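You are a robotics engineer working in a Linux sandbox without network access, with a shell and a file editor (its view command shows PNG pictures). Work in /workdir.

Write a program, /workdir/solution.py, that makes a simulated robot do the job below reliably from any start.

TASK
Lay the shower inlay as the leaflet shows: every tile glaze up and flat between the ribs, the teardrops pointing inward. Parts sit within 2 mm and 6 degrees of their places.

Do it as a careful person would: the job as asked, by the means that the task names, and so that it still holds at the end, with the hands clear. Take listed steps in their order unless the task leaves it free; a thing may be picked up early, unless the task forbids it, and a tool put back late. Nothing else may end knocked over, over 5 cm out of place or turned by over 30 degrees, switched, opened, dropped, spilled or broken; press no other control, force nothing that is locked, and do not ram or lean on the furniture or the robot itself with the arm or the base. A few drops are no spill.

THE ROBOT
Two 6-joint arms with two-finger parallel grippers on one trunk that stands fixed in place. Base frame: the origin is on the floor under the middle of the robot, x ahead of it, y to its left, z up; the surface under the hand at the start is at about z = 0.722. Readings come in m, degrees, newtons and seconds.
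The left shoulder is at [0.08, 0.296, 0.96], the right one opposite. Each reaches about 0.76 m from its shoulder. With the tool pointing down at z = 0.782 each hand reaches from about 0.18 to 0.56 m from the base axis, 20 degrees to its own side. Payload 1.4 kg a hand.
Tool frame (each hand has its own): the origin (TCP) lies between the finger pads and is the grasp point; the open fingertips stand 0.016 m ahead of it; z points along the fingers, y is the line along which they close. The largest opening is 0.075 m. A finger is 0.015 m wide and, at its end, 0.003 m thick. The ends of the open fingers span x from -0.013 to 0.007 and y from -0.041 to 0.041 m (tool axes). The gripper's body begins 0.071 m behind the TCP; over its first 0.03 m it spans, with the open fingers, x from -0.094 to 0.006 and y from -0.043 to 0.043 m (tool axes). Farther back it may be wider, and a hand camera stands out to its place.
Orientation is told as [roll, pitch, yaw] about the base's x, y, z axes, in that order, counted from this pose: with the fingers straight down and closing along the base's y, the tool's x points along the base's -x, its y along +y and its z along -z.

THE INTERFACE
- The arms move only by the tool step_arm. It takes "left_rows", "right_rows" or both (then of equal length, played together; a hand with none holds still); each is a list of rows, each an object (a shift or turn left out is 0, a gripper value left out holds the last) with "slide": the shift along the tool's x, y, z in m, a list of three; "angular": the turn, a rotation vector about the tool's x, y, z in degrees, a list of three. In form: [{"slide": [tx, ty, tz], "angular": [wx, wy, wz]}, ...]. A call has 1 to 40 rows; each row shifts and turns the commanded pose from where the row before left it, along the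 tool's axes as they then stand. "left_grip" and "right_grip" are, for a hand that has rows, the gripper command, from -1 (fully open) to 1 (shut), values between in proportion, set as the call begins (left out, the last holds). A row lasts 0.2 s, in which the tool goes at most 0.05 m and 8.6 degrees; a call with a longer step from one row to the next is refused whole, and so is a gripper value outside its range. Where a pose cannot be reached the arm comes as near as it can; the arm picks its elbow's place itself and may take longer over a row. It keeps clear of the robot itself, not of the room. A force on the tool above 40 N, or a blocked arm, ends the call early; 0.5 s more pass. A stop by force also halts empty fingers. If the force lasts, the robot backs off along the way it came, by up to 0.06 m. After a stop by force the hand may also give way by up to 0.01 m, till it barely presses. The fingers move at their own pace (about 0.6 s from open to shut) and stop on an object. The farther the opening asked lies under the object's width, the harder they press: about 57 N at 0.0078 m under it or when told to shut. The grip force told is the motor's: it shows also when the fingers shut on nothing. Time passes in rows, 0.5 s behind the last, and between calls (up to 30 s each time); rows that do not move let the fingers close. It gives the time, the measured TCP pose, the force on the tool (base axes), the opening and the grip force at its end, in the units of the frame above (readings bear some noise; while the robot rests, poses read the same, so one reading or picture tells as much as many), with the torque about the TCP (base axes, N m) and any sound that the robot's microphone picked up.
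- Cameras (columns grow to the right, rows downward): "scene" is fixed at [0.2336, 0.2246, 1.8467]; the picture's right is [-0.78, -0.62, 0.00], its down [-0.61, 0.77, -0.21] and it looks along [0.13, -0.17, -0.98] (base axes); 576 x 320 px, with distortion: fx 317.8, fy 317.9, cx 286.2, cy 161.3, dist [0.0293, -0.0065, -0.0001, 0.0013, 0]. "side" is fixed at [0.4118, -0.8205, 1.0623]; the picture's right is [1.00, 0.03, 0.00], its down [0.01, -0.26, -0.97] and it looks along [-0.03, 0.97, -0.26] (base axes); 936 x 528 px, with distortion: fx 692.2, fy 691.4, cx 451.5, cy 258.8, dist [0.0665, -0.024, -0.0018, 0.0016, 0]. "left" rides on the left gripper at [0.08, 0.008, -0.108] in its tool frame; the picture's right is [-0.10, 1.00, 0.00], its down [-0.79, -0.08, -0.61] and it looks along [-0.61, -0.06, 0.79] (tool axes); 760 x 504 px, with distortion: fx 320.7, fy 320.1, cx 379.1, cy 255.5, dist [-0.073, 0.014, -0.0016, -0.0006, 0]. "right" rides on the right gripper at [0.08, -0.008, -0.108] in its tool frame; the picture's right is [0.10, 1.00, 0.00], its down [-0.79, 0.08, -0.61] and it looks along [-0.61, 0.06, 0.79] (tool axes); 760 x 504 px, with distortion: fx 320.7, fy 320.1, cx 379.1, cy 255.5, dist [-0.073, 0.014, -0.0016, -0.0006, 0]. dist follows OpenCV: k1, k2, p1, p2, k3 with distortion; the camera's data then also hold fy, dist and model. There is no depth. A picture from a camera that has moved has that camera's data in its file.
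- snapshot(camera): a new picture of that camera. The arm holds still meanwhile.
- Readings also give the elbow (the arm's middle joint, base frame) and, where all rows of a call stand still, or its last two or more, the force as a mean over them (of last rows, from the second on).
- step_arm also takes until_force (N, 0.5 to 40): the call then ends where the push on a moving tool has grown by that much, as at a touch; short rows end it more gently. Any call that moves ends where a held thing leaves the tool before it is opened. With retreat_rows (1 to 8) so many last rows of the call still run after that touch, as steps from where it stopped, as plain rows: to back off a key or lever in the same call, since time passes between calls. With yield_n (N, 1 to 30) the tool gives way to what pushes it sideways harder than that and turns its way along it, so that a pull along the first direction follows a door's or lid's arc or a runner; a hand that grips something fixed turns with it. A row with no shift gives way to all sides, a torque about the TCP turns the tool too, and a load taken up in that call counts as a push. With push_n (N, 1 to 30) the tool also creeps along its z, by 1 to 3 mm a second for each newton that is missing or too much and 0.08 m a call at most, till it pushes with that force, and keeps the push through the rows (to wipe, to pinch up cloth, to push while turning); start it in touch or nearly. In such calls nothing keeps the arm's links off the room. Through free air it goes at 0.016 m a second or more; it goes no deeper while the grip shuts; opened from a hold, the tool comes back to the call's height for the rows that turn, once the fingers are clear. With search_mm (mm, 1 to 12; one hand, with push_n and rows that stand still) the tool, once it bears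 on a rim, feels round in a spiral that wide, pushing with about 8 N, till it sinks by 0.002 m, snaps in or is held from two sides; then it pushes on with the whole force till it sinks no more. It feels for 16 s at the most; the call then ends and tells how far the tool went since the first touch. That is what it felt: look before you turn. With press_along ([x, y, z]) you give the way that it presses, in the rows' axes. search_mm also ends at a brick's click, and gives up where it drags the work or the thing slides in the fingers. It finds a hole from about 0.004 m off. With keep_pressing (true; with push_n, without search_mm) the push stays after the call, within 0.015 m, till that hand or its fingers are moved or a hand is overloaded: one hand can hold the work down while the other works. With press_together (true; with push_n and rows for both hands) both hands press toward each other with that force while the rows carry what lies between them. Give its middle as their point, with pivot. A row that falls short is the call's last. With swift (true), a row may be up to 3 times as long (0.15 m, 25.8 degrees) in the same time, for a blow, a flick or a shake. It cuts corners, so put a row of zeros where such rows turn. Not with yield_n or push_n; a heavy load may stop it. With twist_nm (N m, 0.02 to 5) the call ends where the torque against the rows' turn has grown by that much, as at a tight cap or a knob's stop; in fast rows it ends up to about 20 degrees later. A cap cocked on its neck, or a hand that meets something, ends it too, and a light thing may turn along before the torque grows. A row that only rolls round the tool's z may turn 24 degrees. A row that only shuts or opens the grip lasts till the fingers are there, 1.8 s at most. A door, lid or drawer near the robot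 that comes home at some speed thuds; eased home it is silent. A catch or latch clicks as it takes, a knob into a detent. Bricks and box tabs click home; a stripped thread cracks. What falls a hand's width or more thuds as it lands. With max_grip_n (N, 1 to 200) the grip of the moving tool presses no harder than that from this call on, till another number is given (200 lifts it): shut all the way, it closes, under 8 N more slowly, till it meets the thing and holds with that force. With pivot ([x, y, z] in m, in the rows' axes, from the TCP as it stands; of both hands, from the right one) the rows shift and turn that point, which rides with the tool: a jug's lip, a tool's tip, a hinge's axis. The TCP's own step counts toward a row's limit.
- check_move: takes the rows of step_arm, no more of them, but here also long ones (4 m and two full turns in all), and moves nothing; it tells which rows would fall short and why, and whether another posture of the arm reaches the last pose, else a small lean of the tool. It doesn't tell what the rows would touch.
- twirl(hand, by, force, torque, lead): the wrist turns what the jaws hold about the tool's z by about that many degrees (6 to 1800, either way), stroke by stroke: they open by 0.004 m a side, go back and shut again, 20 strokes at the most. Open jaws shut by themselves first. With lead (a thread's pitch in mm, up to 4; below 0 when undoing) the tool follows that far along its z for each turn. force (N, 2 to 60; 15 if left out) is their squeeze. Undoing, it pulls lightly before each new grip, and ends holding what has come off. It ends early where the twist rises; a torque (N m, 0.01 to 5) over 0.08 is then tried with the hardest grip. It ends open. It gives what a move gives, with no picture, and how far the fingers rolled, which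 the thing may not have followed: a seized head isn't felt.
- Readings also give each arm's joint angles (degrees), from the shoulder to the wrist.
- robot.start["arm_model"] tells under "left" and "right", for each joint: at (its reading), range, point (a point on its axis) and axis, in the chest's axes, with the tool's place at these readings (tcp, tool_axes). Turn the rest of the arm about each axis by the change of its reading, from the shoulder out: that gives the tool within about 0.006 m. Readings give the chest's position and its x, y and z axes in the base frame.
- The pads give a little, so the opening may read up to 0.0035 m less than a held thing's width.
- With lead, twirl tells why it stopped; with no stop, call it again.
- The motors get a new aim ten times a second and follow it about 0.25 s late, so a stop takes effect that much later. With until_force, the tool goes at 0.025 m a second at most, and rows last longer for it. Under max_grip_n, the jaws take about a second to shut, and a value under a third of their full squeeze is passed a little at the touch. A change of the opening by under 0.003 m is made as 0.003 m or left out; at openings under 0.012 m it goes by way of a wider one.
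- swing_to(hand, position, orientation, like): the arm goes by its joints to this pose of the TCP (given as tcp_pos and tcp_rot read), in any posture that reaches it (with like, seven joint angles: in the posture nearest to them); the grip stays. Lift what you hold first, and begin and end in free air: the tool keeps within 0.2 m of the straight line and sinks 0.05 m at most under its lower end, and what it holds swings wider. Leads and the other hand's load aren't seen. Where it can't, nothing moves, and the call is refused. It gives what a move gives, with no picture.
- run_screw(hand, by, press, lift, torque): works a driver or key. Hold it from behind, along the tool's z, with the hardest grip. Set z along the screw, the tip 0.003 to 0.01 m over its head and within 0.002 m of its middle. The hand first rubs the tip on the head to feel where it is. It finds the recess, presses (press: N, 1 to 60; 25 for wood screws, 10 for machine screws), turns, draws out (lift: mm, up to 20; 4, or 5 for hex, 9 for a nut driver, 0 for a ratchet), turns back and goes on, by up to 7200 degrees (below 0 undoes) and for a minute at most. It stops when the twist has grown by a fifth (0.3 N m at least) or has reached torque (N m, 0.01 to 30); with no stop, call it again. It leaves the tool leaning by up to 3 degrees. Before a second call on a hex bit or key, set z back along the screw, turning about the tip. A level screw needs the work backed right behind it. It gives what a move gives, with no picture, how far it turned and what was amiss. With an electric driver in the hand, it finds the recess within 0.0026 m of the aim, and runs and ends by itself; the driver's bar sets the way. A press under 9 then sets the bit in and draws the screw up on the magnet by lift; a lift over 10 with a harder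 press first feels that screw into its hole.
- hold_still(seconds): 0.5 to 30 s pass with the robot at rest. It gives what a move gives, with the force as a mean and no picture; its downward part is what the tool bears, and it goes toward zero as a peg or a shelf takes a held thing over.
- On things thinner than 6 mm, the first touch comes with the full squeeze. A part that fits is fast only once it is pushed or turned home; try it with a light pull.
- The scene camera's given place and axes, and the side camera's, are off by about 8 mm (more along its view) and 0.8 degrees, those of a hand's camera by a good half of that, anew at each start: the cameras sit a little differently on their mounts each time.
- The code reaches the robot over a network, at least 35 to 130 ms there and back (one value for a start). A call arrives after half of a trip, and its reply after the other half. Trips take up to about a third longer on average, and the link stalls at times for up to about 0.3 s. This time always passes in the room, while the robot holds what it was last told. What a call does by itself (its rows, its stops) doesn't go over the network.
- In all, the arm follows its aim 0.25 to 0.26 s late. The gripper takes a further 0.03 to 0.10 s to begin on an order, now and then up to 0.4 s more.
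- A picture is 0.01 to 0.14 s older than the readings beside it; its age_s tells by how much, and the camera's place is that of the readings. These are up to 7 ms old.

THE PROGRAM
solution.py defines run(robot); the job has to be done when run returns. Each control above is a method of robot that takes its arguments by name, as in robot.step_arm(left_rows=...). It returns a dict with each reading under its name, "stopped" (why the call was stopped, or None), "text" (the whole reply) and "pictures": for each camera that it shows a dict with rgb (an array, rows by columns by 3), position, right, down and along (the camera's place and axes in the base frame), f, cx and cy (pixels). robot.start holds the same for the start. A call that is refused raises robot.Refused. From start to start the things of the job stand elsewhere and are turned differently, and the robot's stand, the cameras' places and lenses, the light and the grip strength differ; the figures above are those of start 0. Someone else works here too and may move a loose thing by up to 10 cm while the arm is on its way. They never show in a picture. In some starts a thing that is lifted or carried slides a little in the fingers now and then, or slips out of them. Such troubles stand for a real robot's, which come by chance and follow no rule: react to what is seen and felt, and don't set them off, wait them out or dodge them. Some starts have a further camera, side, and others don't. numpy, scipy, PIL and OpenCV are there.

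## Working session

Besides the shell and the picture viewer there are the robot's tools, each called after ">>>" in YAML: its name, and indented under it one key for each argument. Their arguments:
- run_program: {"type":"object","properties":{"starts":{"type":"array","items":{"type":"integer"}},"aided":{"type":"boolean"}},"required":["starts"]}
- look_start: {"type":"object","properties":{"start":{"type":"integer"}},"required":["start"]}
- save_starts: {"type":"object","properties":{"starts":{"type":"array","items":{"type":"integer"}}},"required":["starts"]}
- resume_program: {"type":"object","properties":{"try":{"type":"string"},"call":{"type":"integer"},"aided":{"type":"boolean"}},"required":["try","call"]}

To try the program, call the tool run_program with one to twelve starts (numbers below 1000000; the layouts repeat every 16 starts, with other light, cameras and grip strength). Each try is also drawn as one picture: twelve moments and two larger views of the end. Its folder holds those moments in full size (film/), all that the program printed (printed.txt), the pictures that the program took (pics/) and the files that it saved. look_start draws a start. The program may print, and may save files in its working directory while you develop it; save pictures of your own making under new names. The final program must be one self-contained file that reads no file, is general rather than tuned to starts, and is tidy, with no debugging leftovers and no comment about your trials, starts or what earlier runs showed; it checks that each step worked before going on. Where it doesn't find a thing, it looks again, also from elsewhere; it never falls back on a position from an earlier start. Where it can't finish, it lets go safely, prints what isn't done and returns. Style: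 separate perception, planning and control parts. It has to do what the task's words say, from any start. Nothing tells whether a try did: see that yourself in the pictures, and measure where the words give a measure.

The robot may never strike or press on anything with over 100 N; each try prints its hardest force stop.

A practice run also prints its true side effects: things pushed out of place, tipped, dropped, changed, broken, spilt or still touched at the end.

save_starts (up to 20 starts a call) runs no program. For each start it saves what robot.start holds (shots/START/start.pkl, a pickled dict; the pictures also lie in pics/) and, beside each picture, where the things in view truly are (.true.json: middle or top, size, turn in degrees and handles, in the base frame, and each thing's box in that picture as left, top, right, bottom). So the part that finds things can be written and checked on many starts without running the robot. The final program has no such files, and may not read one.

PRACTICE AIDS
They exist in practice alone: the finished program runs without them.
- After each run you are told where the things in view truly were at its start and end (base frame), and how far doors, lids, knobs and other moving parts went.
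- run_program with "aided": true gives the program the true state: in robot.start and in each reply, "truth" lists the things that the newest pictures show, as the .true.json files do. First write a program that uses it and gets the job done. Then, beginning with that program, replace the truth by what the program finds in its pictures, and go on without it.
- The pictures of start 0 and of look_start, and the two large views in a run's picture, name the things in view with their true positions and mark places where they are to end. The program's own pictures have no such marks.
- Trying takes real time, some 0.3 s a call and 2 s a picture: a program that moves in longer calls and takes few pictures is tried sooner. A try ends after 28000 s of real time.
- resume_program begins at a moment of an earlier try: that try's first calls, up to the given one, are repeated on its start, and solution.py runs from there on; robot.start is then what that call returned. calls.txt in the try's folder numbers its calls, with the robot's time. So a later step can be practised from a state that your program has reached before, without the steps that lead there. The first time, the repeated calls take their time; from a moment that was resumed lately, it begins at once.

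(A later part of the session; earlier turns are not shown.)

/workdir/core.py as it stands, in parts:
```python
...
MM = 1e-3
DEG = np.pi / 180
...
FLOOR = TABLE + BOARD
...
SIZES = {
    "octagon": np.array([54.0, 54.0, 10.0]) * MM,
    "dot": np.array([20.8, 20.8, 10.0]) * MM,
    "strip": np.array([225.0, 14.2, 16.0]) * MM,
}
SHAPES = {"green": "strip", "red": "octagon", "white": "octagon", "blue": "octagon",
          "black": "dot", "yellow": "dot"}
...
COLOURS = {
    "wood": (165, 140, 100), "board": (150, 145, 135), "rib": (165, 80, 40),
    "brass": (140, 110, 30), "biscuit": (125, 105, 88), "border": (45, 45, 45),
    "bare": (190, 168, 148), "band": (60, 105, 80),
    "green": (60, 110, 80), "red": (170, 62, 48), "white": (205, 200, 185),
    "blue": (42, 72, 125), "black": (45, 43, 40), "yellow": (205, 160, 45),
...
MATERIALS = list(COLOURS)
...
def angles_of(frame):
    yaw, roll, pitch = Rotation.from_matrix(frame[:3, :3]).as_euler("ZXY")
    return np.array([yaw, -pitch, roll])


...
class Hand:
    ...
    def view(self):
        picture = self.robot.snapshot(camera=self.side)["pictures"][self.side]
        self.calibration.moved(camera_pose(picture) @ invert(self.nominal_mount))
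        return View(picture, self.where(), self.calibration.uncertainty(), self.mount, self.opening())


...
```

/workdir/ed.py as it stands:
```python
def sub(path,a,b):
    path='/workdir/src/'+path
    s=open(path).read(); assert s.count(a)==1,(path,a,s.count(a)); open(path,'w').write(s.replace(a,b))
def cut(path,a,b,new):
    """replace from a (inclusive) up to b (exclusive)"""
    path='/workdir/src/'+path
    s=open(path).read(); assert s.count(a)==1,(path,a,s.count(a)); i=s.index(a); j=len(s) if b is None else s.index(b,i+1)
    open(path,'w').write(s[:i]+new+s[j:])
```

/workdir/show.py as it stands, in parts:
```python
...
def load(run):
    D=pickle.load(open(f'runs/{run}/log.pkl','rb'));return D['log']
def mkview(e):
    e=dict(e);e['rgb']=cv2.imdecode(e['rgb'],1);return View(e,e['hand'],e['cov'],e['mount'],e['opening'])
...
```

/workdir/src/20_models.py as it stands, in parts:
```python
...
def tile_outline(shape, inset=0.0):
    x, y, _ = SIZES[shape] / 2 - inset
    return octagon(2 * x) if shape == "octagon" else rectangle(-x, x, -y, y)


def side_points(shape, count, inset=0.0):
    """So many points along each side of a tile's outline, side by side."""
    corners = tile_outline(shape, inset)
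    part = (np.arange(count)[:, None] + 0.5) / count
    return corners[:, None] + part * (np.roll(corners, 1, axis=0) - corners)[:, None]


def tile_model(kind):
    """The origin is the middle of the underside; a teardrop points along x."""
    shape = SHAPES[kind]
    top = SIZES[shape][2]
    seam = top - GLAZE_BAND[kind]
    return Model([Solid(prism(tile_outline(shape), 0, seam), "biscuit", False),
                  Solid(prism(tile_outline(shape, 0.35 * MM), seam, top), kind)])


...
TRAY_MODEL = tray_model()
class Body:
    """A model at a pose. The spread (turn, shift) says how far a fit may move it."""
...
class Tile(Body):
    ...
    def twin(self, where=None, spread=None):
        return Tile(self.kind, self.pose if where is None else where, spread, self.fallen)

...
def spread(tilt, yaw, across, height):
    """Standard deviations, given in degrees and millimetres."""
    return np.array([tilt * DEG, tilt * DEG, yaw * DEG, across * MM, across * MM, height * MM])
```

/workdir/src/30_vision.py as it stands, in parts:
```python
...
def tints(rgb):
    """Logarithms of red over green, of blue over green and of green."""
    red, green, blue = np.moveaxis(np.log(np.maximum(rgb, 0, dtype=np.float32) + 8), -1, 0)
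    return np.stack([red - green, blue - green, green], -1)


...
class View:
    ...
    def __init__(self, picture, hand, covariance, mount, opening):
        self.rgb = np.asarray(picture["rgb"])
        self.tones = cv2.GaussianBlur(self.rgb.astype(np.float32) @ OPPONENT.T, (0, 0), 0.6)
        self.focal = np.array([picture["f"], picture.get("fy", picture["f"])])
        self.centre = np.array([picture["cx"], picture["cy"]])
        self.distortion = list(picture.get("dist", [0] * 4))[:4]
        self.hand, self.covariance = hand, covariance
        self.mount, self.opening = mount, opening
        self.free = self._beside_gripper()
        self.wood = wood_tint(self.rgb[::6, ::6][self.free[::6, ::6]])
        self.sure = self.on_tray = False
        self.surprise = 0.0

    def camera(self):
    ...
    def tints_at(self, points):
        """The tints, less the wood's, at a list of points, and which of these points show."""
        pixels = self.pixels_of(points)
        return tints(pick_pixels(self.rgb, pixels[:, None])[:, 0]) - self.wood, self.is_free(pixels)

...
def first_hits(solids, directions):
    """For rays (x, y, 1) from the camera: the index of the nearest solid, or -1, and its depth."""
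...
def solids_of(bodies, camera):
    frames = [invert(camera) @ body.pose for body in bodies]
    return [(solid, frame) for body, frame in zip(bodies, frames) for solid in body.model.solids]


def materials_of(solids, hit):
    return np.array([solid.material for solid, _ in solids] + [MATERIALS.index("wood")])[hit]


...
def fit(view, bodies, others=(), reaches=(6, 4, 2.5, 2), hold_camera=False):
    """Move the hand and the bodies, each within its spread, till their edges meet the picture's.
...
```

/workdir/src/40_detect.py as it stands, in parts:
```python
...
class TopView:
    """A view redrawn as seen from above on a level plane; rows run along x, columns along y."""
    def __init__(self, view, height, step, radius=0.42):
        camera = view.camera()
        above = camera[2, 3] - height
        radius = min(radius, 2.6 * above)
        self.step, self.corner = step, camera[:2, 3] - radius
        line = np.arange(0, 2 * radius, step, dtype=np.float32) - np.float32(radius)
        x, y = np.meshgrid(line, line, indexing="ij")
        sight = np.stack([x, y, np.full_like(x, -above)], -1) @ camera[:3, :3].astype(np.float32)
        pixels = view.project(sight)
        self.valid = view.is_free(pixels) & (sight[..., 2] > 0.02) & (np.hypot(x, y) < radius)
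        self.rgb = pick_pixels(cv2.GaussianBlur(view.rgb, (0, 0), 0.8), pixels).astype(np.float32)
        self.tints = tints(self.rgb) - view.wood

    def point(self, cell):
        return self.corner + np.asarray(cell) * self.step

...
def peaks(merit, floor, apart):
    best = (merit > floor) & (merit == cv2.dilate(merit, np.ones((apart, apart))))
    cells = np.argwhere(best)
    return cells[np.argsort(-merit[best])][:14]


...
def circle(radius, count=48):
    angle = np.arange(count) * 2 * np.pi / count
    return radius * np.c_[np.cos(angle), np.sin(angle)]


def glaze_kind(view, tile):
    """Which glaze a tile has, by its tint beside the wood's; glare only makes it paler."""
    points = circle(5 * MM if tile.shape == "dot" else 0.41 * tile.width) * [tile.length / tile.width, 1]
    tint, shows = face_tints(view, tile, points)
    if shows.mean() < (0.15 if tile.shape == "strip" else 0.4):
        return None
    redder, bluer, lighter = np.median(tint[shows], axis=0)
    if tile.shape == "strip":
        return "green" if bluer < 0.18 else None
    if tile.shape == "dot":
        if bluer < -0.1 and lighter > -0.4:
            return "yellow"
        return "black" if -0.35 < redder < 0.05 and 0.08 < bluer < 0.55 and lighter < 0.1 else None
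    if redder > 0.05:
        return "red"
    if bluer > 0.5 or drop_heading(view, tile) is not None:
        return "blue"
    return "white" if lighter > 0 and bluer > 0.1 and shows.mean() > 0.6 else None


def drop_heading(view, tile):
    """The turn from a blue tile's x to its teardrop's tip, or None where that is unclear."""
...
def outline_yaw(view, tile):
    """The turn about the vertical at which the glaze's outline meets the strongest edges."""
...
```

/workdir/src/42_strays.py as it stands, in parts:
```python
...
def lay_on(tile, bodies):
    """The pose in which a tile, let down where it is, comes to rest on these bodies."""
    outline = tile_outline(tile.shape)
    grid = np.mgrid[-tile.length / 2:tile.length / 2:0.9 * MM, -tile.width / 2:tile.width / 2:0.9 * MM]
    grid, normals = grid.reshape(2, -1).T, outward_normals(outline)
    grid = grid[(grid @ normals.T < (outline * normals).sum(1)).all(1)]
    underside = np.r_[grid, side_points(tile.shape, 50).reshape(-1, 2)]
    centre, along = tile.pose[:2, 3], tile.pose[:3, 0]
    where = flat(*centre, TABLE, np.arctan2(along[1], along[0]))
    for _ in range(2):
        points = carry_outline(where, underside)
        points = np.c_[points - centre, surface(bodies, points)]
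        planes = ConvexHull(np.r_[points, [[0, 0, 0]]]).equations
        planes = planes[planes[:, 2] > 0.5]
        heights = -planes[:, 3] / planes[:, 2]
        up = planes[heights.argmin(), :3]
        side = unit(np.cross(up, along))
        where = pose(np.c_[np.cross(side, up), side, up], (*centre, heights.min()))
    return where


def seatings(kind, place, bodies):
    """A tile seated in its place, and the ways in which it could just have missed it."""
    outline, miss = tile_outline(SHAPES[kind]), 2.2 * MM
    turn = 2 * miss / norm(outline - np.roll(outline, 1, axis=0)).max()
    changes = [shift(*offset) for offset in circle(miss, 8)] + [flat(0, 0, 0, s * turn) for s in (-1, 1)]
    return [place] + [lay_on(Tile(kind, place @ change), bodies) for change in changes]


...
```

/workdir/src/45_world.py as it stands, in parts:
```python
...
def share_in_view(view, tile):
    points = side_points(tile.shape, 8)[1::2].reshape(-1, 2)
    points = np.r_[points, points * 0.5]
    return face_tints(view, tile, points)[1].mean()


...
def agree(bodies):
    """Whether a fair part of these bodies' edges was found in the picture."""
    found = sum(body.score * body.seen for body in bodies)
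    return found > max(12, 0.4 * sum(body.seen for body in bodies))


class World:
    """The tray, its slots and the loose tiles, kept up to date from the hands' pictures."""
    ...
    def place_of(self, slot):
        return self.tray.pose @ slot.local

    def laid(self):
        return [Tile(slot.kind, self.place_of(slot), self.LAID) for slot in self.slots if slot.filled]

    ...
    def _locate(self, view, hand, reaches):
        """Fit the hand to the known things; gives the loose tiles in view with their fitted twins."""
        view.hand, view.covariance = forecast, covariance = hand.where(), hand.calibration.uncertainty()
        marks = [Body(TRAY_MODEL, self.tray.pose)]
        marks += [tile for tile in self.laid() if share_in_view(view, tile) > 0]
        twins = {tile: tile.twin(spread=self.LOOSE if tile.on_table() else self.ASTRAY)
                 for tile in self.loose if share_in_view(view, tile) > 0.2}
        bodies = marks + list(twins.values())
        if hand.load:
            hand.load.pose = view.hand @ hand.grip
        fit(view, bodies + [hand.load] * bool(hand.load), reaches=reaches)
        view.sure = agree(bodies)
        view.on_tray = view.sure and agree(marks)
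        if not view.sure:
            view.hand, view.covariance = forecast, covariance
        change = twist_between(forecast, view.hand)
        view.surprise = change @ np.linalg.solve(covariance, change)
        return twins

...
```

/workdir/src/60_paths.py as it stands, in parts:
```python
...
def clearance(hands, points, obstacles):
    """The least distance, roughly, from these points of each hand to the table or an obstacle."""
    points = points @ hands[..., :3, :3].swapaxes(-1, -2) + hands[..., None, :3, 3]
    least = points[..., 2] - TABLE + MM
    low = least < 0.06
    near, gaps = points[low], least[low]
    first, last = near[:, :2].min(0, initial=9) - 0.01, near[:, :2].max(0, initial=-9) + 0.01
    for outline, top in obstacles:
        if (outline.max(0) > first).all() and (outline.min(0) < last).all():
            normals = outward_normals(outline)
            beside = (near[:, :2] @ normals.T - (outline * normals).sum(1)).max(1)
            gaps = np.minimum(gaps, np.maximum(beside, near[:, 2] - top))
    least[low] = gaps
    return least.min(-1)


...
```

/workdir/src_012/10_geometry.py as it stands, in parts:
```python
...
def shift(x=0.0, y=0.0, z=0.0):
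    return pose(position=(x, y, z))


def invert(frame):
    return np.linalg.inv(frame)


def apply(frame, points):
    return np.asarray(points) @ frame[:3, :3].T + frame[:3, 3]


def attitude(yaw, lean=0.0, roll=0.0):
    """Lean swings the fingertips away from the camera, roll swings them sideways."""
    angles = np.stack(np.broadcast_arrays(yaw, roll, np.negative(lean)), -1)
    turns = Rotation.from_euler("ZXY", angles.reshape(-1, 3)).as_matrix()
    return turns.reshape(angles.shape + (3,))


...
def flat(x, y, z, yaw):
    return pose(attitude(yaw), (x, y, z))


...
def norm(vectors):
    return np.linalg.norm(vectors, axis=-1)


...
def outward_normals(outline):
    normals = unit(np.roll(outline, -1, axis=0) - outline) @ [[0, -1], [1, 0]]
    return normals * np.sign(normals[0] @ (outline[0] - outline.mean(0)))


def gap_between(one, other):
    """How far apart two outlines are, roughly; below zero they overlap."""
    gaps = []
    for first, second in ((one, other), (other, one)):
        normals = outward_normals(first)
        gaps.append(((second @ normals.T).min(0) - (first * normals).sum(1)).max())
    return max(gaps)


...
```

View /workdir/tmp/v.png

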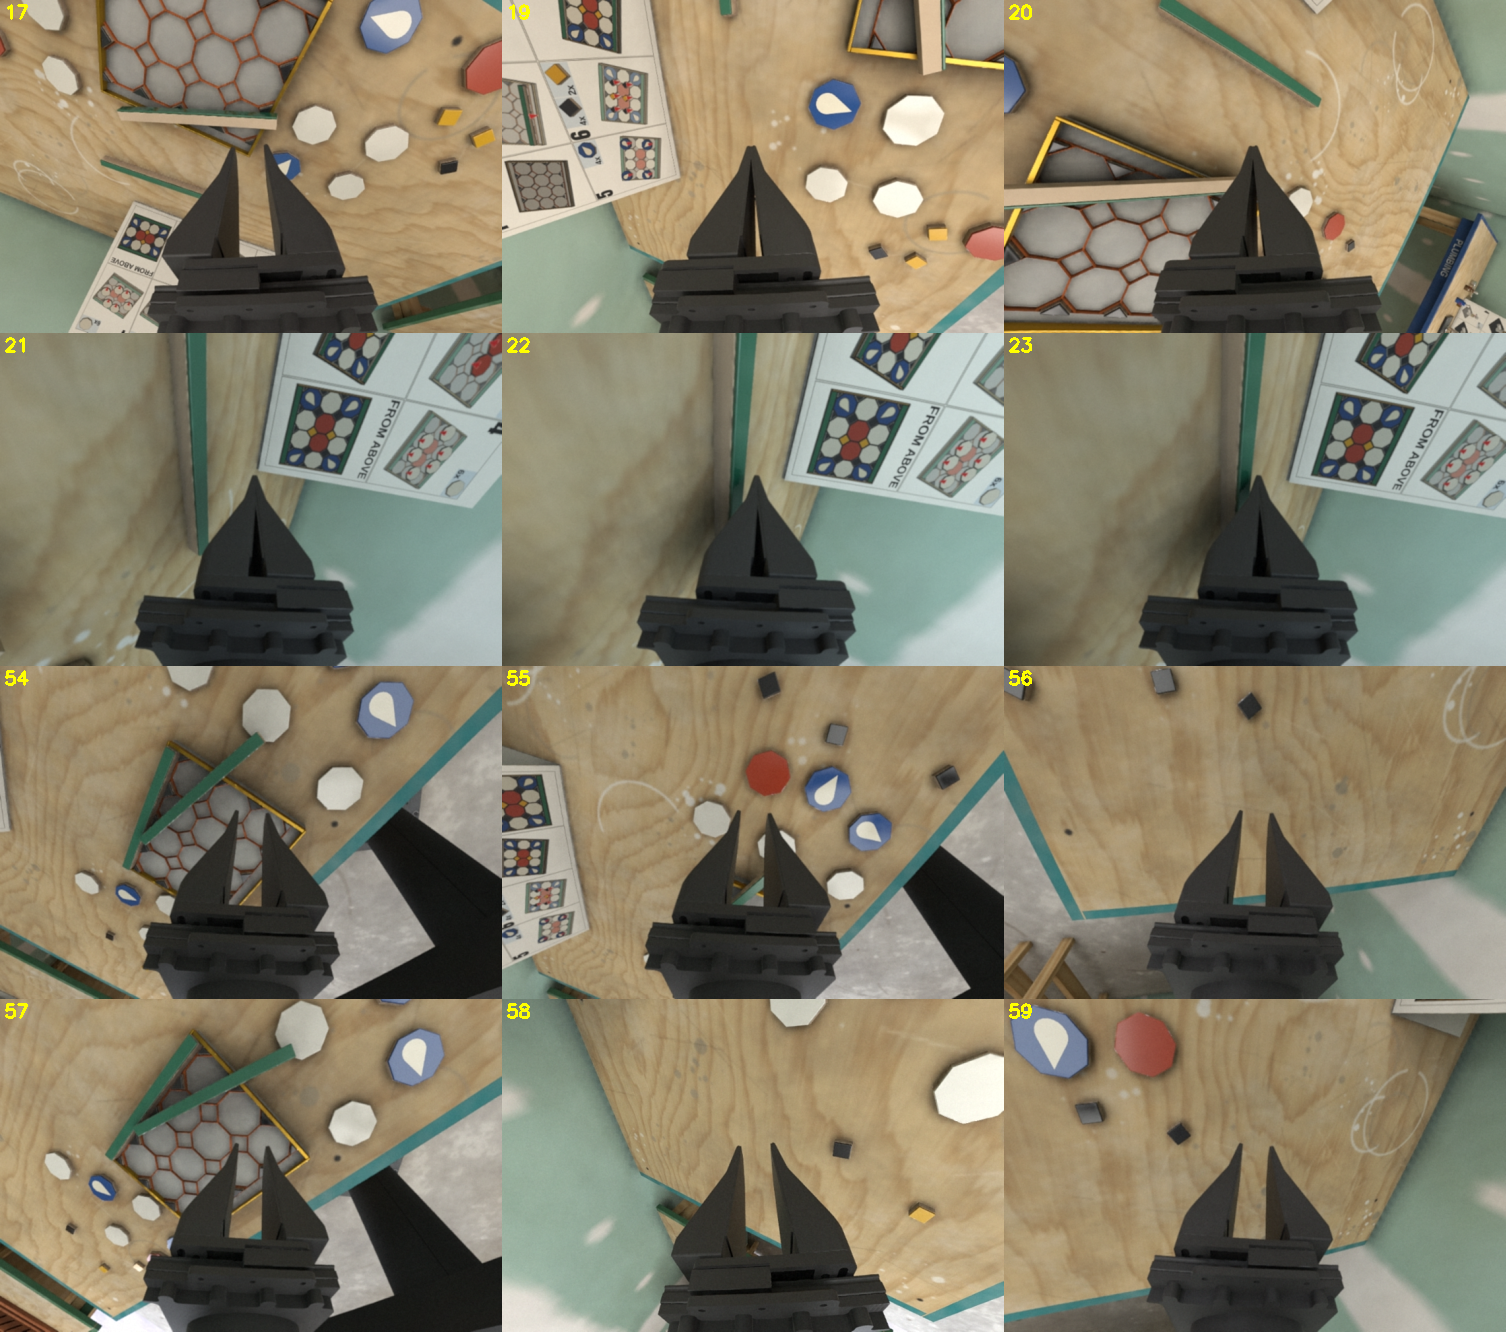

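```bash
cd /workdir && python - <<'E'
from ed import *
cut('42_strays.py','def seatings(',None,'''def misfits(view, guesses, bodies):
    """How badly each guess at a tile, and last no tile at all, explains the colours round its edge.

    Each guess splits the picture by what should show where; the right one leaves the parts most
    even. The figures are zero if the tile is out of view.
    """
    first, camera = guesses[0], view.camera()
    spots, inside = face_grid(first.shape, (0.5 if first.shape == "dot" else 0.7) * MM, 5 * MM)
    spots = spots[inside < 5 * MM]
    points = apply(first.pose, np.c_[spots, np.full(len(spots), first.height)])
    tint, shows = view.tints_at(points)
    if shows.mean() < 0.25:
        return np.zeros(len(guesses) + 1)
    tint, rays = tint[shows], apply(invert(camera), points[shows])
    rays, solids = rays[:, :2] / rays[:, 2:], solids_of(bodies, camera)
    hit, depth = first_hits(solids, rays)
    behind, splits = materials_of(solids, hit), []
    for guess in guesses:
        own = solids_of([guess], camera)
        hit, near = first_hits(own, rays)
        splits.append(np.where(near < depth, np.where(hit == 1, -1, materials_of(own, hit)), behind))

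    def unevenness(part):
        scatter = (np.abs(part - np.median(part, axis=0)).sum(0) + 1) / (len(part) + 5)
        return len(part) * np.log(scatter + [0.02, 0.02, 0.05]).sum()

    return np.array([sum(unevenness(tint[split == label]) for label in np.unique(split))
                     for split in splits + [behind]]) / len(spots)


class Seating:
    """Gathers from pictures whether a tile sits in its place, has just missed it or is not there."""

    def __init__(self, kind, place, bodies):
        outline = tile_outline(SHAPES[kind])
        lever = norm(outline - np.roll(outline, 1, axis=0)).max() / 2

        def near(miss, count):
            changes = [shift(*way) for way in circle(miss, count)]
            changes += [flat(0, 0, 0, s * miss / lever) for s in (-1, 1)]
            return [Tile(kind, place @ change) for change in changes]

        self.place = place
        self.seated = [Tile(kind, place)] + near(0.5 * MM, 4)
        self.missed = [tile.twin(lay_on(tile, self._round(bodies)))
                       for tile in near(2.2 * MM, 8) + near(4.5 * MM, 8)]
        self.misfits, self.scores, self.headings = 0.0, [], []

    def _round(self, bodies):
        return [body for body in bodies if norm((body.pose - self.place)[:2, 3]) > 8 * MM]

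    def weigh(self, view):
        bodies = self._round(view.bodies)
        self.misfits += misfits(view, self.seated + self.missed, bodies) * view.on_tray
        tile = self.likeliest().twin(spread=spread(0.2, 0.8, 0.45, 0.2))
        fit(view, [tile], bodies, reaches=(2.5, 2), hold_camera=True)
        if view.on_tray and tile.seen >= 12:
            self.scores.append(tile.score)
            self.headings.append(drop_heading(view, tile) if tile.kind == "blue" else None)

    def lead(self):
        """By how much a seated tile explains the pictures better than one that missed."""
        return self.misfits[len(self.seated):-1].min() - self.misfits[:len(self.seated)].min()

    def likeliest(self):
        if self.lead() > -0.12:
            return self.seated[0]
        return self.missed[self.misfits[len(self.seated):-1].argmin()]

    def is_there(self):
        return max(self.scores, default=0) > 0.5 and self.misfits[-1] > self.misfits[:-1].min() + 0.2

    def wrong_turn(self):
        """By how much a teardrop points astray."""
        return Counter(turn for turn in self.headings + [0.0] if turn is not None).most_common(1)[0][0]


def unexpected(view, top, materials):
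    """For each cell: how much better its colour suits these materials than what should be there."""
    camera, palette = view.camera(), tints(np.array(list(COLOURS.values())))
    palette -= palette[MATERIALS.index("wood")]
    cells = np.argwhere(top.valid)
    rays = apply(invert(camera), np.c_[top.point(cells), np.full(len(cells), top.height)])
    solids, tint = solids_of(view.bodies, camera), top.tints[top.valid]
    known = materials_of(solids, first_hits(solids, rays[:, :2] / rays[:, 2:])[0])
    for material in np.flatnonzero(np.bincount(known) > 400):
        palette[material] = np.median(tint[known == material], axis=0)
    distances = norm((tint[:, None] - palette) * [1, 1, 0.4])
    nearest = distances[:, [MATERIALS.index(material) for material in materials]].min(1)
    evidence = np.zeros(top.valid.shape, np.float32)
    evidence[top.valid] = np.clip((distances[np.arange(len(known)), known] - nearest) / 0.12, -1, 1)
    return evidence


def guess_strays(view, top, kind, fallen):
    """Rough poses, on the top view's plane, of patches that have a tile's size and colour."""
    shape = SHAPES[kind]
    evidence = unexpected(view, top, ["bare", "band"] if fallen else [kind])
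    reach = int(SIZES[shape][0] / 2 / top.step) + 6
    cells = np.mgrid[-reach:reach + 1, -reach:reach + 1].transpose(1, 2, 0) * top.step
    yaws, merits = np.arange(60 if shape == "strip" else 1) * 3 * DEG, []
    for yaw in yaws:
        inside = depth_inside(tile_outline(shape), cells @ attitude(yaw)[:2, :2])
        face, ring = inside > 0, (inside < -3 * MM) & (inside > -9 * MM)
        merits.append(cv2.filter2D(evidence, -1, face / face.sum(), borderType=0)
                      - cv2.filter2D(np.maximum(evidence, 0), -1, ring / ring.sum(), borderType=0) / 2)
    merit, best = np.max(merits, axis=0), np.argmax(merits, axis=0)
    return [flat(*top.point(cell), top.height, yaws[best[tuple(cell)]])
            for cell in peaks(merit, 0.12, 15)[:3 if shape == "strip" else 6]]


def settle(view, tile):
    """Let a tile down on the things under it while its top keeps its place in the picture."""
    eye, top = view.camera()[:3, 3], apply(tile.pose, (0, 0, tile.height))
    for _ in range(2):
        tile.pose = lay_on(tile, view.bodies)
        now = apply(tile.pose, (0, 0, tile.height))
        tile.pose = shift(*(eye + (top - eye) * (eye - now)[2] / (eye - top)[2] - now)) @ tile.pose


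def fit_stray(view, tile):
    """Fit a tile that lies on other things, from a rough pose; gives how much it explains."""
    for reaches, deviation in (((7, 5, 4, 3), spread(2, 5, 4, 0.5)), ((4, 3, 2, 2), spread(2, 3, 2, 0.7))):
        settle(view, tile)
        tile.spread = deviation
        if tile.shape != "strip":
            tile.pose = tile.pose @ flat(0, 0, 0, outline_yaw(view, tile))
        fit(view, [tile], view.bodies, reaches=reaches, hold_camera=True)
    return np.diff(misfits(view, [tile], view.bodies))[0]


def find_stray(view, kind):
    """A tile of this kind that lies on the tray, on other tiles or on its side, or None."""
    top, found = TopView(view, FLOOR + 16 * MM, 2 * MM, radius=0.3), []
    strip = SHAPES[kind] == "strip"
    for fallen in (False, True)[:1 + strip]:
        for where, turn in itertools.product(guess_strays(view, top, kind, fallen), (0, np.pi)[:1 + fallen]):
            tile = Tile(kind, where, fallen=fallen)
            tile.pose = where @ flat(0, 0, -tile.height, turn)
            gain = fit_stray(view, tile)
            DEBUG.append((tile,gain,glaze_kind(view, tile),share_in_view(view, tile)))
            heading = drop_heading(view, tile) if kind == "blue" else 0.0
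            if (tile.score > (0.6 if strip else 0.72) and gain > 0.15 and share_in_view(view, tile) > 0.7
                    and heading is not None and (glaze_kind(view, tile) == kind) != fallen):
                tile.pose = tile.pose @ flat(0, 0, 0, heading)
                found.append((gain + tile.score, tile))
    return max(found, key=lambda pair: pair[0], default=(0, None))[1]
DEBUG=[]

''')
cut('42_strays.py','''    outline = tile_outline(tile.shape)
    grid = np.mgrid''','''    centre, along =''','''    underside = np.r_[face_grid(tile.shape, 0.9 * MM)[0], side_points(tile.shape, 50).reshape(-1, 2)]
''')
sub('20_models.py','''def tile_model(kind):''','''def face_grid(shape, step, margin=0.0):
    """Points over a tile's face and a margin round it, and how far inside the outline each lies."""
    x, y, _ = SIZES[shape] / 2 + margin
    points = np.mgrid[-x:x:step, -y:y:step].reshape(2, -1).T
    inside = depth_inside(tile_outline(shape), points)
    return points[inside > -margin], inside[inside > -margin]


def tile_model(kind):''')
sub('10_geometry.py','''def gap_between(one, other):''','''def depth_inside(outline, points):
    """How far points lie inside an outline; outside it the figure is below zero."""
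    normals = outward_normals(outline)
    return ((outline * normals).sum(1) - points @ normals.T).min(-1)


def gap_between(one, other):''')
sub('60_paths.py','''            normals = outward_normals(outline)
            beside = (near[:, :2] @ normals.T - (outline * normals).sum(1)).max(1)
            gaps = np.minimum(gaps, np.maximum(beside, near[:, 2] - top))
''','''            gaps = np.minimum(gaps, np.maximum(-depth_inside(outline, near[:, :2]), near[:, 2] - top))
''')
sub('40_detect.py','self.step, self.corner = step, camera[:2, 3] - radius','self.height, self.step, self.corner = height, step, camera[:2, 3] - radius')
sub('40_detect.py','''        return "green" if bluer < 0.18 else None''','''        return "green" if redder < -0.15 and bluer < 0.18 else None''')
sub('30_vision.py','''        self.surprise = 0.0
''','''        self.surprise, self.bodies = 0.0, []
''')
sub('45_world.py','''        bodies = marks + list(twins.values())
''','''        view.bodies = bodies = marks + list(twins.values())
''')
E
python build.py; cat > a3.py <<'E'
from show import *
import re,time,core
def checks(run):
    t=open(f'runs/{run}/log.txt').read()
    for m in re.finditer(r'CHECK .* tray (\d+) (filled|NOT FILLED) (\d+) (\d+)',t): yield int(m[1]),m[2],range(int(m[3]),int(m[3])+int(m[4]))
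def world(e,skip=None):
    W=World();W.tray=Body(TRAY_MODEL,e['tray'])
    for i,(s,f) in enumerate(zip(W.slots,e['filled'])): s.filled=f and i!=skip
    W.loose=[Tile(r[0],r[1],fallen=len(r)>3 and r[3]) for r in e['loose']]
    return W
def located(e,W):
    v=mkview(e)
    marks=[Body(TRAY_MODEL,e['tray'])]+[t for t in W.laid() if share_in_view(v,t)>0]
    v.bodies=marks+[t.twin(spread=W.LOOSE) for t in W.loose if share_in_view(v,t)>.2]
    fit(v,v.bodies,reaches=(3,2),hold_camera=True);v.on_tray=agree(marks);v.sure=agree(v.bodies);return v
if __name__=='__main__':
  for run in sys.argv[1].split(','):
    run='017_start'+run if len(run)<3 else run;L=load(run)
    for si,res,ns in checks(run):
        if str(si) not in sys.argv[2].split(',') and not (sys.argv[2]=='d' and si>=14) and not (sys.argv[2]=='o' and si<14): continue
        W=world(L[ns[0]],si);s=W.slots[si];t0=time.time();S=Seating(s.kind,W.place_of(s),W.bodies());txt=''
        for n in ns:
            S.weigh(located(L[n],W));txt+=f' {S.lead():+.2f}/{S.misfits[-1]-S.misfits[:-1].min():.2f}'
        print(run[9:],si,s.kind[:3],res[:3],ns[0],txt,np.array(S.scores),int(S.is_there()),S.wrong_turn() or '',f'{time.time()-t0:.1f}s' if si<2 else '')
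E
python a3.py 0,1,3,11,9 d | column -c 200; python a3.py 0,1,3,11,9 o | column -c 200
```

```text
bash: column: command not found
Exception ignored on flushing sys.stdout:
BrokenPipeError: [Errno 32] Broken pipe
bash: column: command not found
Exception ignored on flushing sys.stdout:
BrokenPipeError: [Errno 32] Broken pipe
```

```bash
cd /workdir && (python a3.py 0,1,3,11,9 d > tmp/d.txt &  python a3.py 0,1,3,11,9 o > tmp/o.txt; wait); cat tmp/d.txt; awk '{print $1,$2,$3,$6,$7,$8,$9,$10,$11}' tmp/o.txt | sort -k4 | head -24; grep -c . tmp/o.txt; grep gre tmp/o.txt
```

```text
0 19 yel fil 288  +0.11/0.73 +0.13/1.62 [1. 1.] 1  
0 17 bla NOT 301  +0.04/0.31 +0.18/0.75 +0.39/1.20 [0.74 0.58 0.71] 1  
0 17 bla NOT 308  +0.04/0.77 +0.15/1.38 +0.32/1.55 [0.77 0.87 0.78] 1  
0 17 bla fil 315  -0.04/0.65 +0.18/1.19 +0.30/1.29 [0.75 1.   0.8 ] 1  
0 14 bla fil 325  -0.03/0.46 +0.33/0.72 +0.48/1.08 [0.52 0.8  0.91] 1  
0 18 yel fil 334  +0.10/1.17 +0.41/1.98 [1. 1.] 1  
0 15 bla fil 345  -0.02/0.89 +0.42/1.53 +0.44/2.24 [0.96 0.87 0.72] 1  
0 16 bla fil 369  +0.10/0.69 +0.07/1.56 [0.83 0.89] 1  
1 17 bla fil 231  -0.02/0.63 +0.16/1.29 +0.28/1.84 [0.8 0.6 0.7] 1  
1 19 yel fil 240  +0.11/0.90 +0.32/1.85 [1. 1.] 1  
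1 14 bla fil 253  -0.03/0.81 +0.17/1.17 [0.94 0.65] 1  
1 15 bla NOT 261  +0.19/0.54 +0.37/0.94 +0.53/1.27 [0.7  0.95 0.45] 1  
1 15 bla NOT 277  -1.10/0.81 -0.54/0.86 -0.63/1.41 [0.55 0.21 0.4 ] 1  
1 18 yel fil 299  +0.35/1.19 +0.69/2.14 [1. 1.] 1  
3 19 yel fil 208  +0.12/0.66 +0.33/1.75 [1. 1.] 1  
3 16 bla NOT 225  -0.08/0.76 +0.23/1.00 +0.54/1.79 [0.67 0.74 1.  ] 1  
3 16 bla fil 231  +0.03/0.75 +0.29/1.31 +0.37/1.77 [0.82 0.96 1.  ] 1  
3 18 yel fil 240  +0.11/1.03 +0.24/1.49 [1. 1.] 1  
3 14 bla NOT 248  -0.08/0.48 +0.03/1.00 +0.03/1.49 [0.7  0.41 0.59] 1  
3 14 bla fil 256  +0.16/0.88 +0.36/1.49 +0.49/2.09 [0.77 0.82 0.95] 1  
3 15 bla NOT 267  +0.03/0.63 +0.18/0.95 +0.23/1.30 [0.85 0.73 0.91] 1  
3 15 bla NOT 274  -0.00/0.50 +0.23/0.94 +0.34/1.33 [0.84 0.95 0.72] 1  
3 15 bla NOT 281  -0.01/0.51 +0.20/0.95 +0.27/1.38 [0.83 0.81 0.76] 1  
3 15 bla fil 287  -0.06/0.76 +0.17/1.42 +0.26/2.19 [0.78 0.94 0.85] 1  
3 17 bla fil 297  +0.11/0.19 +0.31/0.74 +0.43/1.09 [0.77 0.96 0.93] 1  
11 17 bla fil 244  +0.01/0.45 +0.33/0.87 +0.46/1.26 [0.74 0.67 0.98] 1  
11 16 bla NOT 254  +0.01/0.65 +0.17/0.94 +0.26/1.76 [0.5  1.   0.69] 1  
11 16 bla NOT 264  -0.02/0.62 +0.20/1.29 +0.23/1.80 [0.86 0.74 0.55] 1  
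11 16 bla fil 272  +0.13/0.69 +0.32/1.31 [0.94 0.83] 1  
11 15 bla fil 280  -0.05/0.75 +0.01/1.35 +0.07/2.03 [0.95 0.62 0.52] 1  
11 19 yel fil 289  +0.29/1.21 +0.60/1.80 [1. 1.] 1  
11 14 bla fil 299  +0.01/0.74 +0.27/1.18 +0.36/1.88 [0.81 0.55 0.75] 1  
11 18 yel NOT 311  -0.74/2.00 -0.61/3.01 -0.87/4.70 [0.71 1.   0.96] 1  
11 18 yel fil 317  +0.32/1.16 [1.] 1  
9 17 bla NOT 245  -0.07/0.68 +0.29/1.04 +0.59/1.40 [0.71 0.75 0.93] 1  
9 17 bla fil 253  +0.14/0.64 +0.60/1.27 [0.91 0.94] 1  
9 16 bla fil 266  -0.00/0.62 +0.24/1.40 +0.40/2.01 [0.89 0.6  0.68] 1  
9 19 yel fil 275  +0.08/1.13 +0.39/2.00 [1.   0.99] 1  
9 15 bla NOT 283  +0.11/0.52 +0.32/0.99 +0.56/1.31 [0.75 0.71 0.89] 1  
9 15 bla fil 290  -0.05/0.82 +0.24/1.59 +0.25/2.24 [0.87 0.95 0.88] 1  
9 18 yel fil 299  +0.10/1.17 +0.43/1.56 [1. 1.] 1  
9 14 bla NOT 310  +0.15/0.53 +0.33/1.30 +0.54/2.11 [0.75 0.72 0.91] 1  
9 14 bla NOT 317  +0.13/0.74 +0.61/1.26 +0.86/1.77 [0.75 0.7  0.79] 1  
9 14 bla fil 323  +0.05/0.84 +0.44/1.18 [0.8  0.98] 1  
9 3 red +0.02/1.27 [0.99] 1   
0 0 gre +0.05/0.39 +0.88/1.82 [0.96 1. ] 1
1 1 gre +0.05/0.40 +0.81/2.02 [0.94 1. ] 1
3 3 red +0.06/1.69 +0.25/2.29 [0.92 0.99] 1 
3 1 gre +0.09/0.16 +0.29/1.52 [1. 0.94] 1 0.4s
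11 1 gre +0.09/0.39 +0.49/1.93 +0.66/2.95 [0.94 0.92 0.97]
1 0 gre +0.09/0.78 +0.37/1.73 [0.94 0.87] 1 0.4s
9 0 gre +0.12/0.32 +0.86/1.63 +1.07/2.23 [0.78 0.9 0.96]
11 0 gre +0.12/0.59 +0.51/1.17 +0.65/1.77 [0.83 0.99 0.99]
3 11 blu +0.12/0.99 +0.62/1.66 [0.98 0.97] 1 
9 1 gre +0.14/0.34 +0.57/1.10 [1. 0.94] 1 0.3s
1 9 whi +0.15/1.45 [0.99] 1   
9 7 whi +0.15/1.56 [0.97] 1   
1 3 red +0.15/1.65 [0.97] 1   
0 9 whi +0.16/1.48 [1.] 1   
3 0 gre +0.17/0.44 +0.60/1.42 [0.97 0.98] 1 0.4s
0 1 gre +0.18/0.34 +0.59/1.70 [0.89 0.98] 1 0.4s
0 5 whi +0.18/1.50 +0.89/2.49 [1. 1.] 1 
11 2 red +0.18/1.58 [0.88] 1   
9 2 red +0.18/1.71 [0.99] 1   
3 2 red +0.19/1.98 [0.99] 1   
9 13 blu +0.21/0.54 +0.79/1.77 [0.98 0.93] 1 
3 13 blu +0.21/1.39 +0.69/2.04 +1.29/3.17 [0.88 0.93 0.97]
9 9 whi +0.21/1.40 [1.] 1   
70
0 1 gre fil 72  +0.18/0.34 +0.59/1.70 [0.89 0.98] 1  0.4s
0 0 gre fil 141  +0.05/0.39 +0.88/1.82 [0.96 1.  ] 1  0.4s
1 1 gre fil 68  +0.05/0.40 +0.81/2.02 [0.94 1.  ] 1  0.4s
1 0 gre fil 106  +0.09/0.78 +0.37/1.73 [0.94 0.87] 1  0.4s
3 1 gre fil 21  +0.09/0.16 +0.29/1.52 [1.   0.94] 1  0.4s
3 0 gre fil 52  +0.17/0.44 +0.60/1.42 [0.97 0.98] 1  0.4s
11 1 gre fil 73  +0.09/0.39 +0.49/1.93 +0.66/2.95 [0.94 0.92 0.97] 1  0.4s
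11 0 gre fil 96  +0.12/0.59 +0.51/1.17 +0.65/1.77 [0.83 0.99 0.99] 1  0.4s
9 1 gre fil 43  +0.14/0.34 +0.57/1.10 [1.   0.94] 1  0.3s
9 0 gre fil 104  +0.12/0.32 +0.86/1.63 +1.07/2.23 [0.78 0.9  0.96] 1  0.4s
```

```bash
cd /workdir && cat > a8.py <<'E'
from a3 import *
run,kind,ns=sys.argv[1:4];run='017_start'+run if len(run)<3 else run;L=load(run)
ns=[int(x) for x in ns.split(',')] if ':' not in ns else range(*map(int,ns.split(':')))
ims=[]
for n in ns:
    e=L[n]
    if e['load']: continue
    W=world(e)
    if kind=='green': W.loose=[t for t in W.loose if t.kind!='green' or len(sys.argv)<5]
    v=located(e,W)
    for k in (SHAPES if kind=='all' else [kind]):
        if not v.sure: continue
        core.DEBUG.clear();t0=time.time();t=find_stray(v,k);dt=time.time()-t0
        best=sorted(core.DEBUG,key=lambda d:-d[0].score-d[1])[:2]
        rel=lambda t:(invert(e['tray'])@t.pose)
        if t or kind!='all' or (best and best[0][0].score>.6 and best[0][1]>.1): print(n,k,'FOUND' if t else '-----',f'{dt:.1f}s',*[f'| {"F" if b.fallen else ""}{rel(b)[:3,3].round(4)/MM} {(angles_of(rel(b))/DEG).round(0)} sc{b.score:.2f} g{g:.2f} {gk} sh{sh:.1f}' for b,g,gk,sh in best[:1+(kind!='all')]],flush=True)
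E
python a8.py 6 white 188,189,190,191,192,193,194,195,201,202,203,204,205,206,207,224,225,226,227,228,229,230,231,232; python a8.py 012_start13 green 17,18,19,20; python a8.py 012_start6 green 54,55,57,60,61,62,63,64;python a8.py 1 black 277,278,279,280,281
```

```text
188 white FOUND 0.5s | [ 15.7 -98.5   8.4] [  1.   3. -11.] sc1.00 g1.79 white sh1.0 | [-230.1  -13.6  -12.4] [47. -0. -0.] sc0.20 g0.20 white sh1.0
189 white FOUND 0.4s | [ 15.6 -98.7   8.4] [  1.   4. -11.] sc1.00 g1.83 white sh1.0 | [-324.2 -195.4  -12.4] [65.  0.  0.] sc0.11 g0.41 white sh1.0
190 white FOUND 0.1s | [ 15.6 -98.5   8.5] [ 46.  -5. -11.] sc1.00 g2.00 white sh1.0
191 white FOUND 0.4s | [ 16.  -98.3   8.3] [  0.   4. -11.] sc1.00 g1.81 white sh1.0 | [-187.6   11.4  -12.4] [53. -0. -0.] sc0.24 g0.33 white sh1.0
192 white ----- 0.3s | [ 15.5 -98.2   8.2] [  0.   4. -11.] sc1.00 g0.92 None sh0.5 | [390.9 -57.8 -12.5] [28. -1.  0.] sc0.26 g0.29 white sh0.9
193 white FOUND 0.4s | [ 15.7 -98.5   8.4] [  1.   4. -11.] sc1.00 g1.83 white sh1.0 | [-230.   -13.2  -12.4] [47. -0.  0.] sc0.22 g0.21 white sh1.0
194 white FOUND 0.2s | [ 15.8 -97.3   7.9] [ 48.  -6. -11.] sc0.99 g0.95 white sh1.0 | [  15.8 -110.9    9.4] [33. -0. -3.] sc0.52 g-0.25 None sh1.0
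195 white ----- 0.0s
201 white FOUND 0.2s | [ 15.5 -98.7   8.3] [  0.   5. -12.] sc1.00 g1.26 white sh0.8 | [-198.6  198.7  -12.5] [ 8. -0.  1.] sc0.01 g-0.00 white sh1.0
203 white ----- 0.3s | [-97.4 187.1  -2.4] [-7. -0. -1.] sc1.00 g0.01 None sh0.4 | [ 1.8 28.8 10. ] [45. -1.  0.] sc0.90 g-0.06 None sh0.3
204 white ----- 0.1s | [-343.1 -278.6  -12.4] [45. -0. -0.] sc0.14 g0.26 white sh1.0
205 white ----- 0.2s | [ 15.5 -98.9   8.2] [ 46.  -5. -12.] sc1.00 g1.38 None sh0.5 | [391.6 -50.1 -12.4] [52.  0.  0.] sc0.16 g0.22 white sh1.0
206 white ----- 0.1s | [373.8 206.2 -12.4] [59. -1.  2.] sc0.35 g0.37 white sh1.0 | [420.1 215.5 -12.2] [26. -0. -1.] sc0.15 g0.16 white sh1.0
224 white ----- 0.0s
225 white ----- 0.4s | [ 449.8 -161.2  -12.3] [38. -2. -0.] sc0.36 g0.09 None sh0.8 | [  -8.6 -310.9   -2.5] [25. -0. -0.] sc0.24 g0.19 None sh0.2
226 white ----- 0.2s | [  30.9 -710.5  -12.4] [45.  0.  0.] sc0.28 g0.21 None sh0.5 | [ 357.6 -805.5  -12.4] [28. -0. -0.] sc0.00 g0.00 white sh1.0
227 white FOUND 0.4s | [ 15.6 -98.9   8.5] [  1.   4. -12.] sc1.00 g1.32 white sh1.0 | [-333.6 -217.5  -12.4] [57.  0.  0.] sc0.11 g0.35 white sh1.0
228 white ----- 0.2s | [-335.1  401.2  -12.4] [19.  0.  0.] sc0.03 g-0.03 white sh1.0 | [-280.   393.9  -12.4] [50. -0. -0.] sc0.00 g-0.03 white sh1.0
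229 white ----- 0.1s | [390.4 -12.7 -12.4] [46. -0. -0.] sc0.21 g0.27 white sh1.0
230 white ----- 0.1s | [376.  202.  -12.3] [ 7. -1.  0.] sc0.43 g0.51 white sh0.8
231 white ----- 0.0s
232 white ----- 0.1s | [ -85.7 -261.7   -2.4] [52. -0. -0.] sc0.43 g0.38 None sh0.3
17 green FOUND 1.2s | F[74.4 22.6  9.4] [114.   0.   1.] sc0.90 g2.26 None sh1.0 | F[74.5 23.   9.4] [-66.  -0.  -0.] sc0.36 g0.68 None sh1.0
19 green ----- 1.4s | F[331.8 197.7 -13. ] [94.  1. 19.] sc0.39 g1.36 None sh1.0 | F[378.3 113.9 -12.4] [-104.    0.    0.] sc0.35 g0.15 None sh0.8
20 green FOUND 1.5s | F[74.  31.3  9.1] [-66.   1.   5.] sc0.65 g1.37 None sh0.9 | F[66.3 48.6  9. ] [-66.   0.   5.] sc0.62 g1.36 None sh0.9
54 green FOUND 1.7s | [ 44.7 -76.2  10.7] [71.  0.  1.] sc0.93 g1.74 green sh1.0 | [-167.9 -217.6  -12.5] [90. -0.  1.] sc0.30 g1.45 None sh1.0
55 green ----- 1.4s | [-165.5 -284.4  -11.9] [91. -2.  7.] sc0.63 g1.56 None sh1.0 | F[-169.3 -255.4  -12.4] [92. -0.  0.] sc0.07 g0.98 None sh1.0
57 green FOUND 1.5s | [ 44.6 -76.1  10.8] [71. -0.  1.] sc0.94 g1.82 green sh1.0 | F[ 44.9 -75.9   9.4] [-109.   -1.   -1.] sc0.26 g1.77 green sh1.0
60 green ----- 1.5s | F[357.8  20.6 -12.9] [93. -1. 14.] sc0.54 g1.20 None sh1.0 | F[359.    3.4 -12.9] [93. -1. 14.] sc0.42 g1.23 None sh1.0
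61 green ----- 1.5s | [-167.4 -203.7  -12.2] [90.  1.  3.] sc0.30 g1.28 None sh1.0 | [ 44.9 -74.1  10.9] [71.  2.  1.] sc0.97 g0.49 green sh0.2
62 green ----- 1.5s | F[-181.4   13.3  -12.2] [-90.   1.  -4.] sc0.38 g1.18 None sh1.0 | F[-181.5  -50.6  -12.2] [-90.   1.  -4.] sc0.39 g1.05 None sh1.0
63 green ----- 1.5s | F[-180.4 -499.2  -12.4] [-90.   1.   2.] sc0.52 g1.66 None sh1.0 | F[-181.6 -128.6  -12.4] [-89.  -1.   2.] sc0.52 g1.50 None sh1.0
64 green ----- 1.6s | [ 47.3 -65.8  11.1] [73.  2.  0.] sc0.72 g0.88 green sh0.7 | [-172.9  -50.5  -12.4] [90. -0. -0.] sc0.38 g1.11 None sh0.9
277 black ----- 0.1s | [ 28.8 -62.3   7.2] [ 86. -28.   7.] sc0.26 g-0.18 black sh1.0
278 black ----- 0.2s | [-277.   -89.8  -12.4] [92. -0. -0.] sc0.17 g0.38 black sh1.0 | [-171.9  -73.8  -12.4] [40.  0. -0.] sc0.12 g0.37 None sh0.6
279 black ----- 0.2s | [-190.9  -80.9  -12.4] [62.  0.  0.] sc0.04 g0.60 black sh1.0 | [-246.1  -41.6  -12.3] [56.  0.  0.] sc0.06 g0.16 black sh1.0
280 black ----- 0.4s | [57.3 91.3 10. ] [40.  0. -0.] sc0.39 g2.66 None sh1.0 | [-196.3    1.4  -12.3] [91.  0. -0.] sc0.08 g0.32 black sh1.0
```

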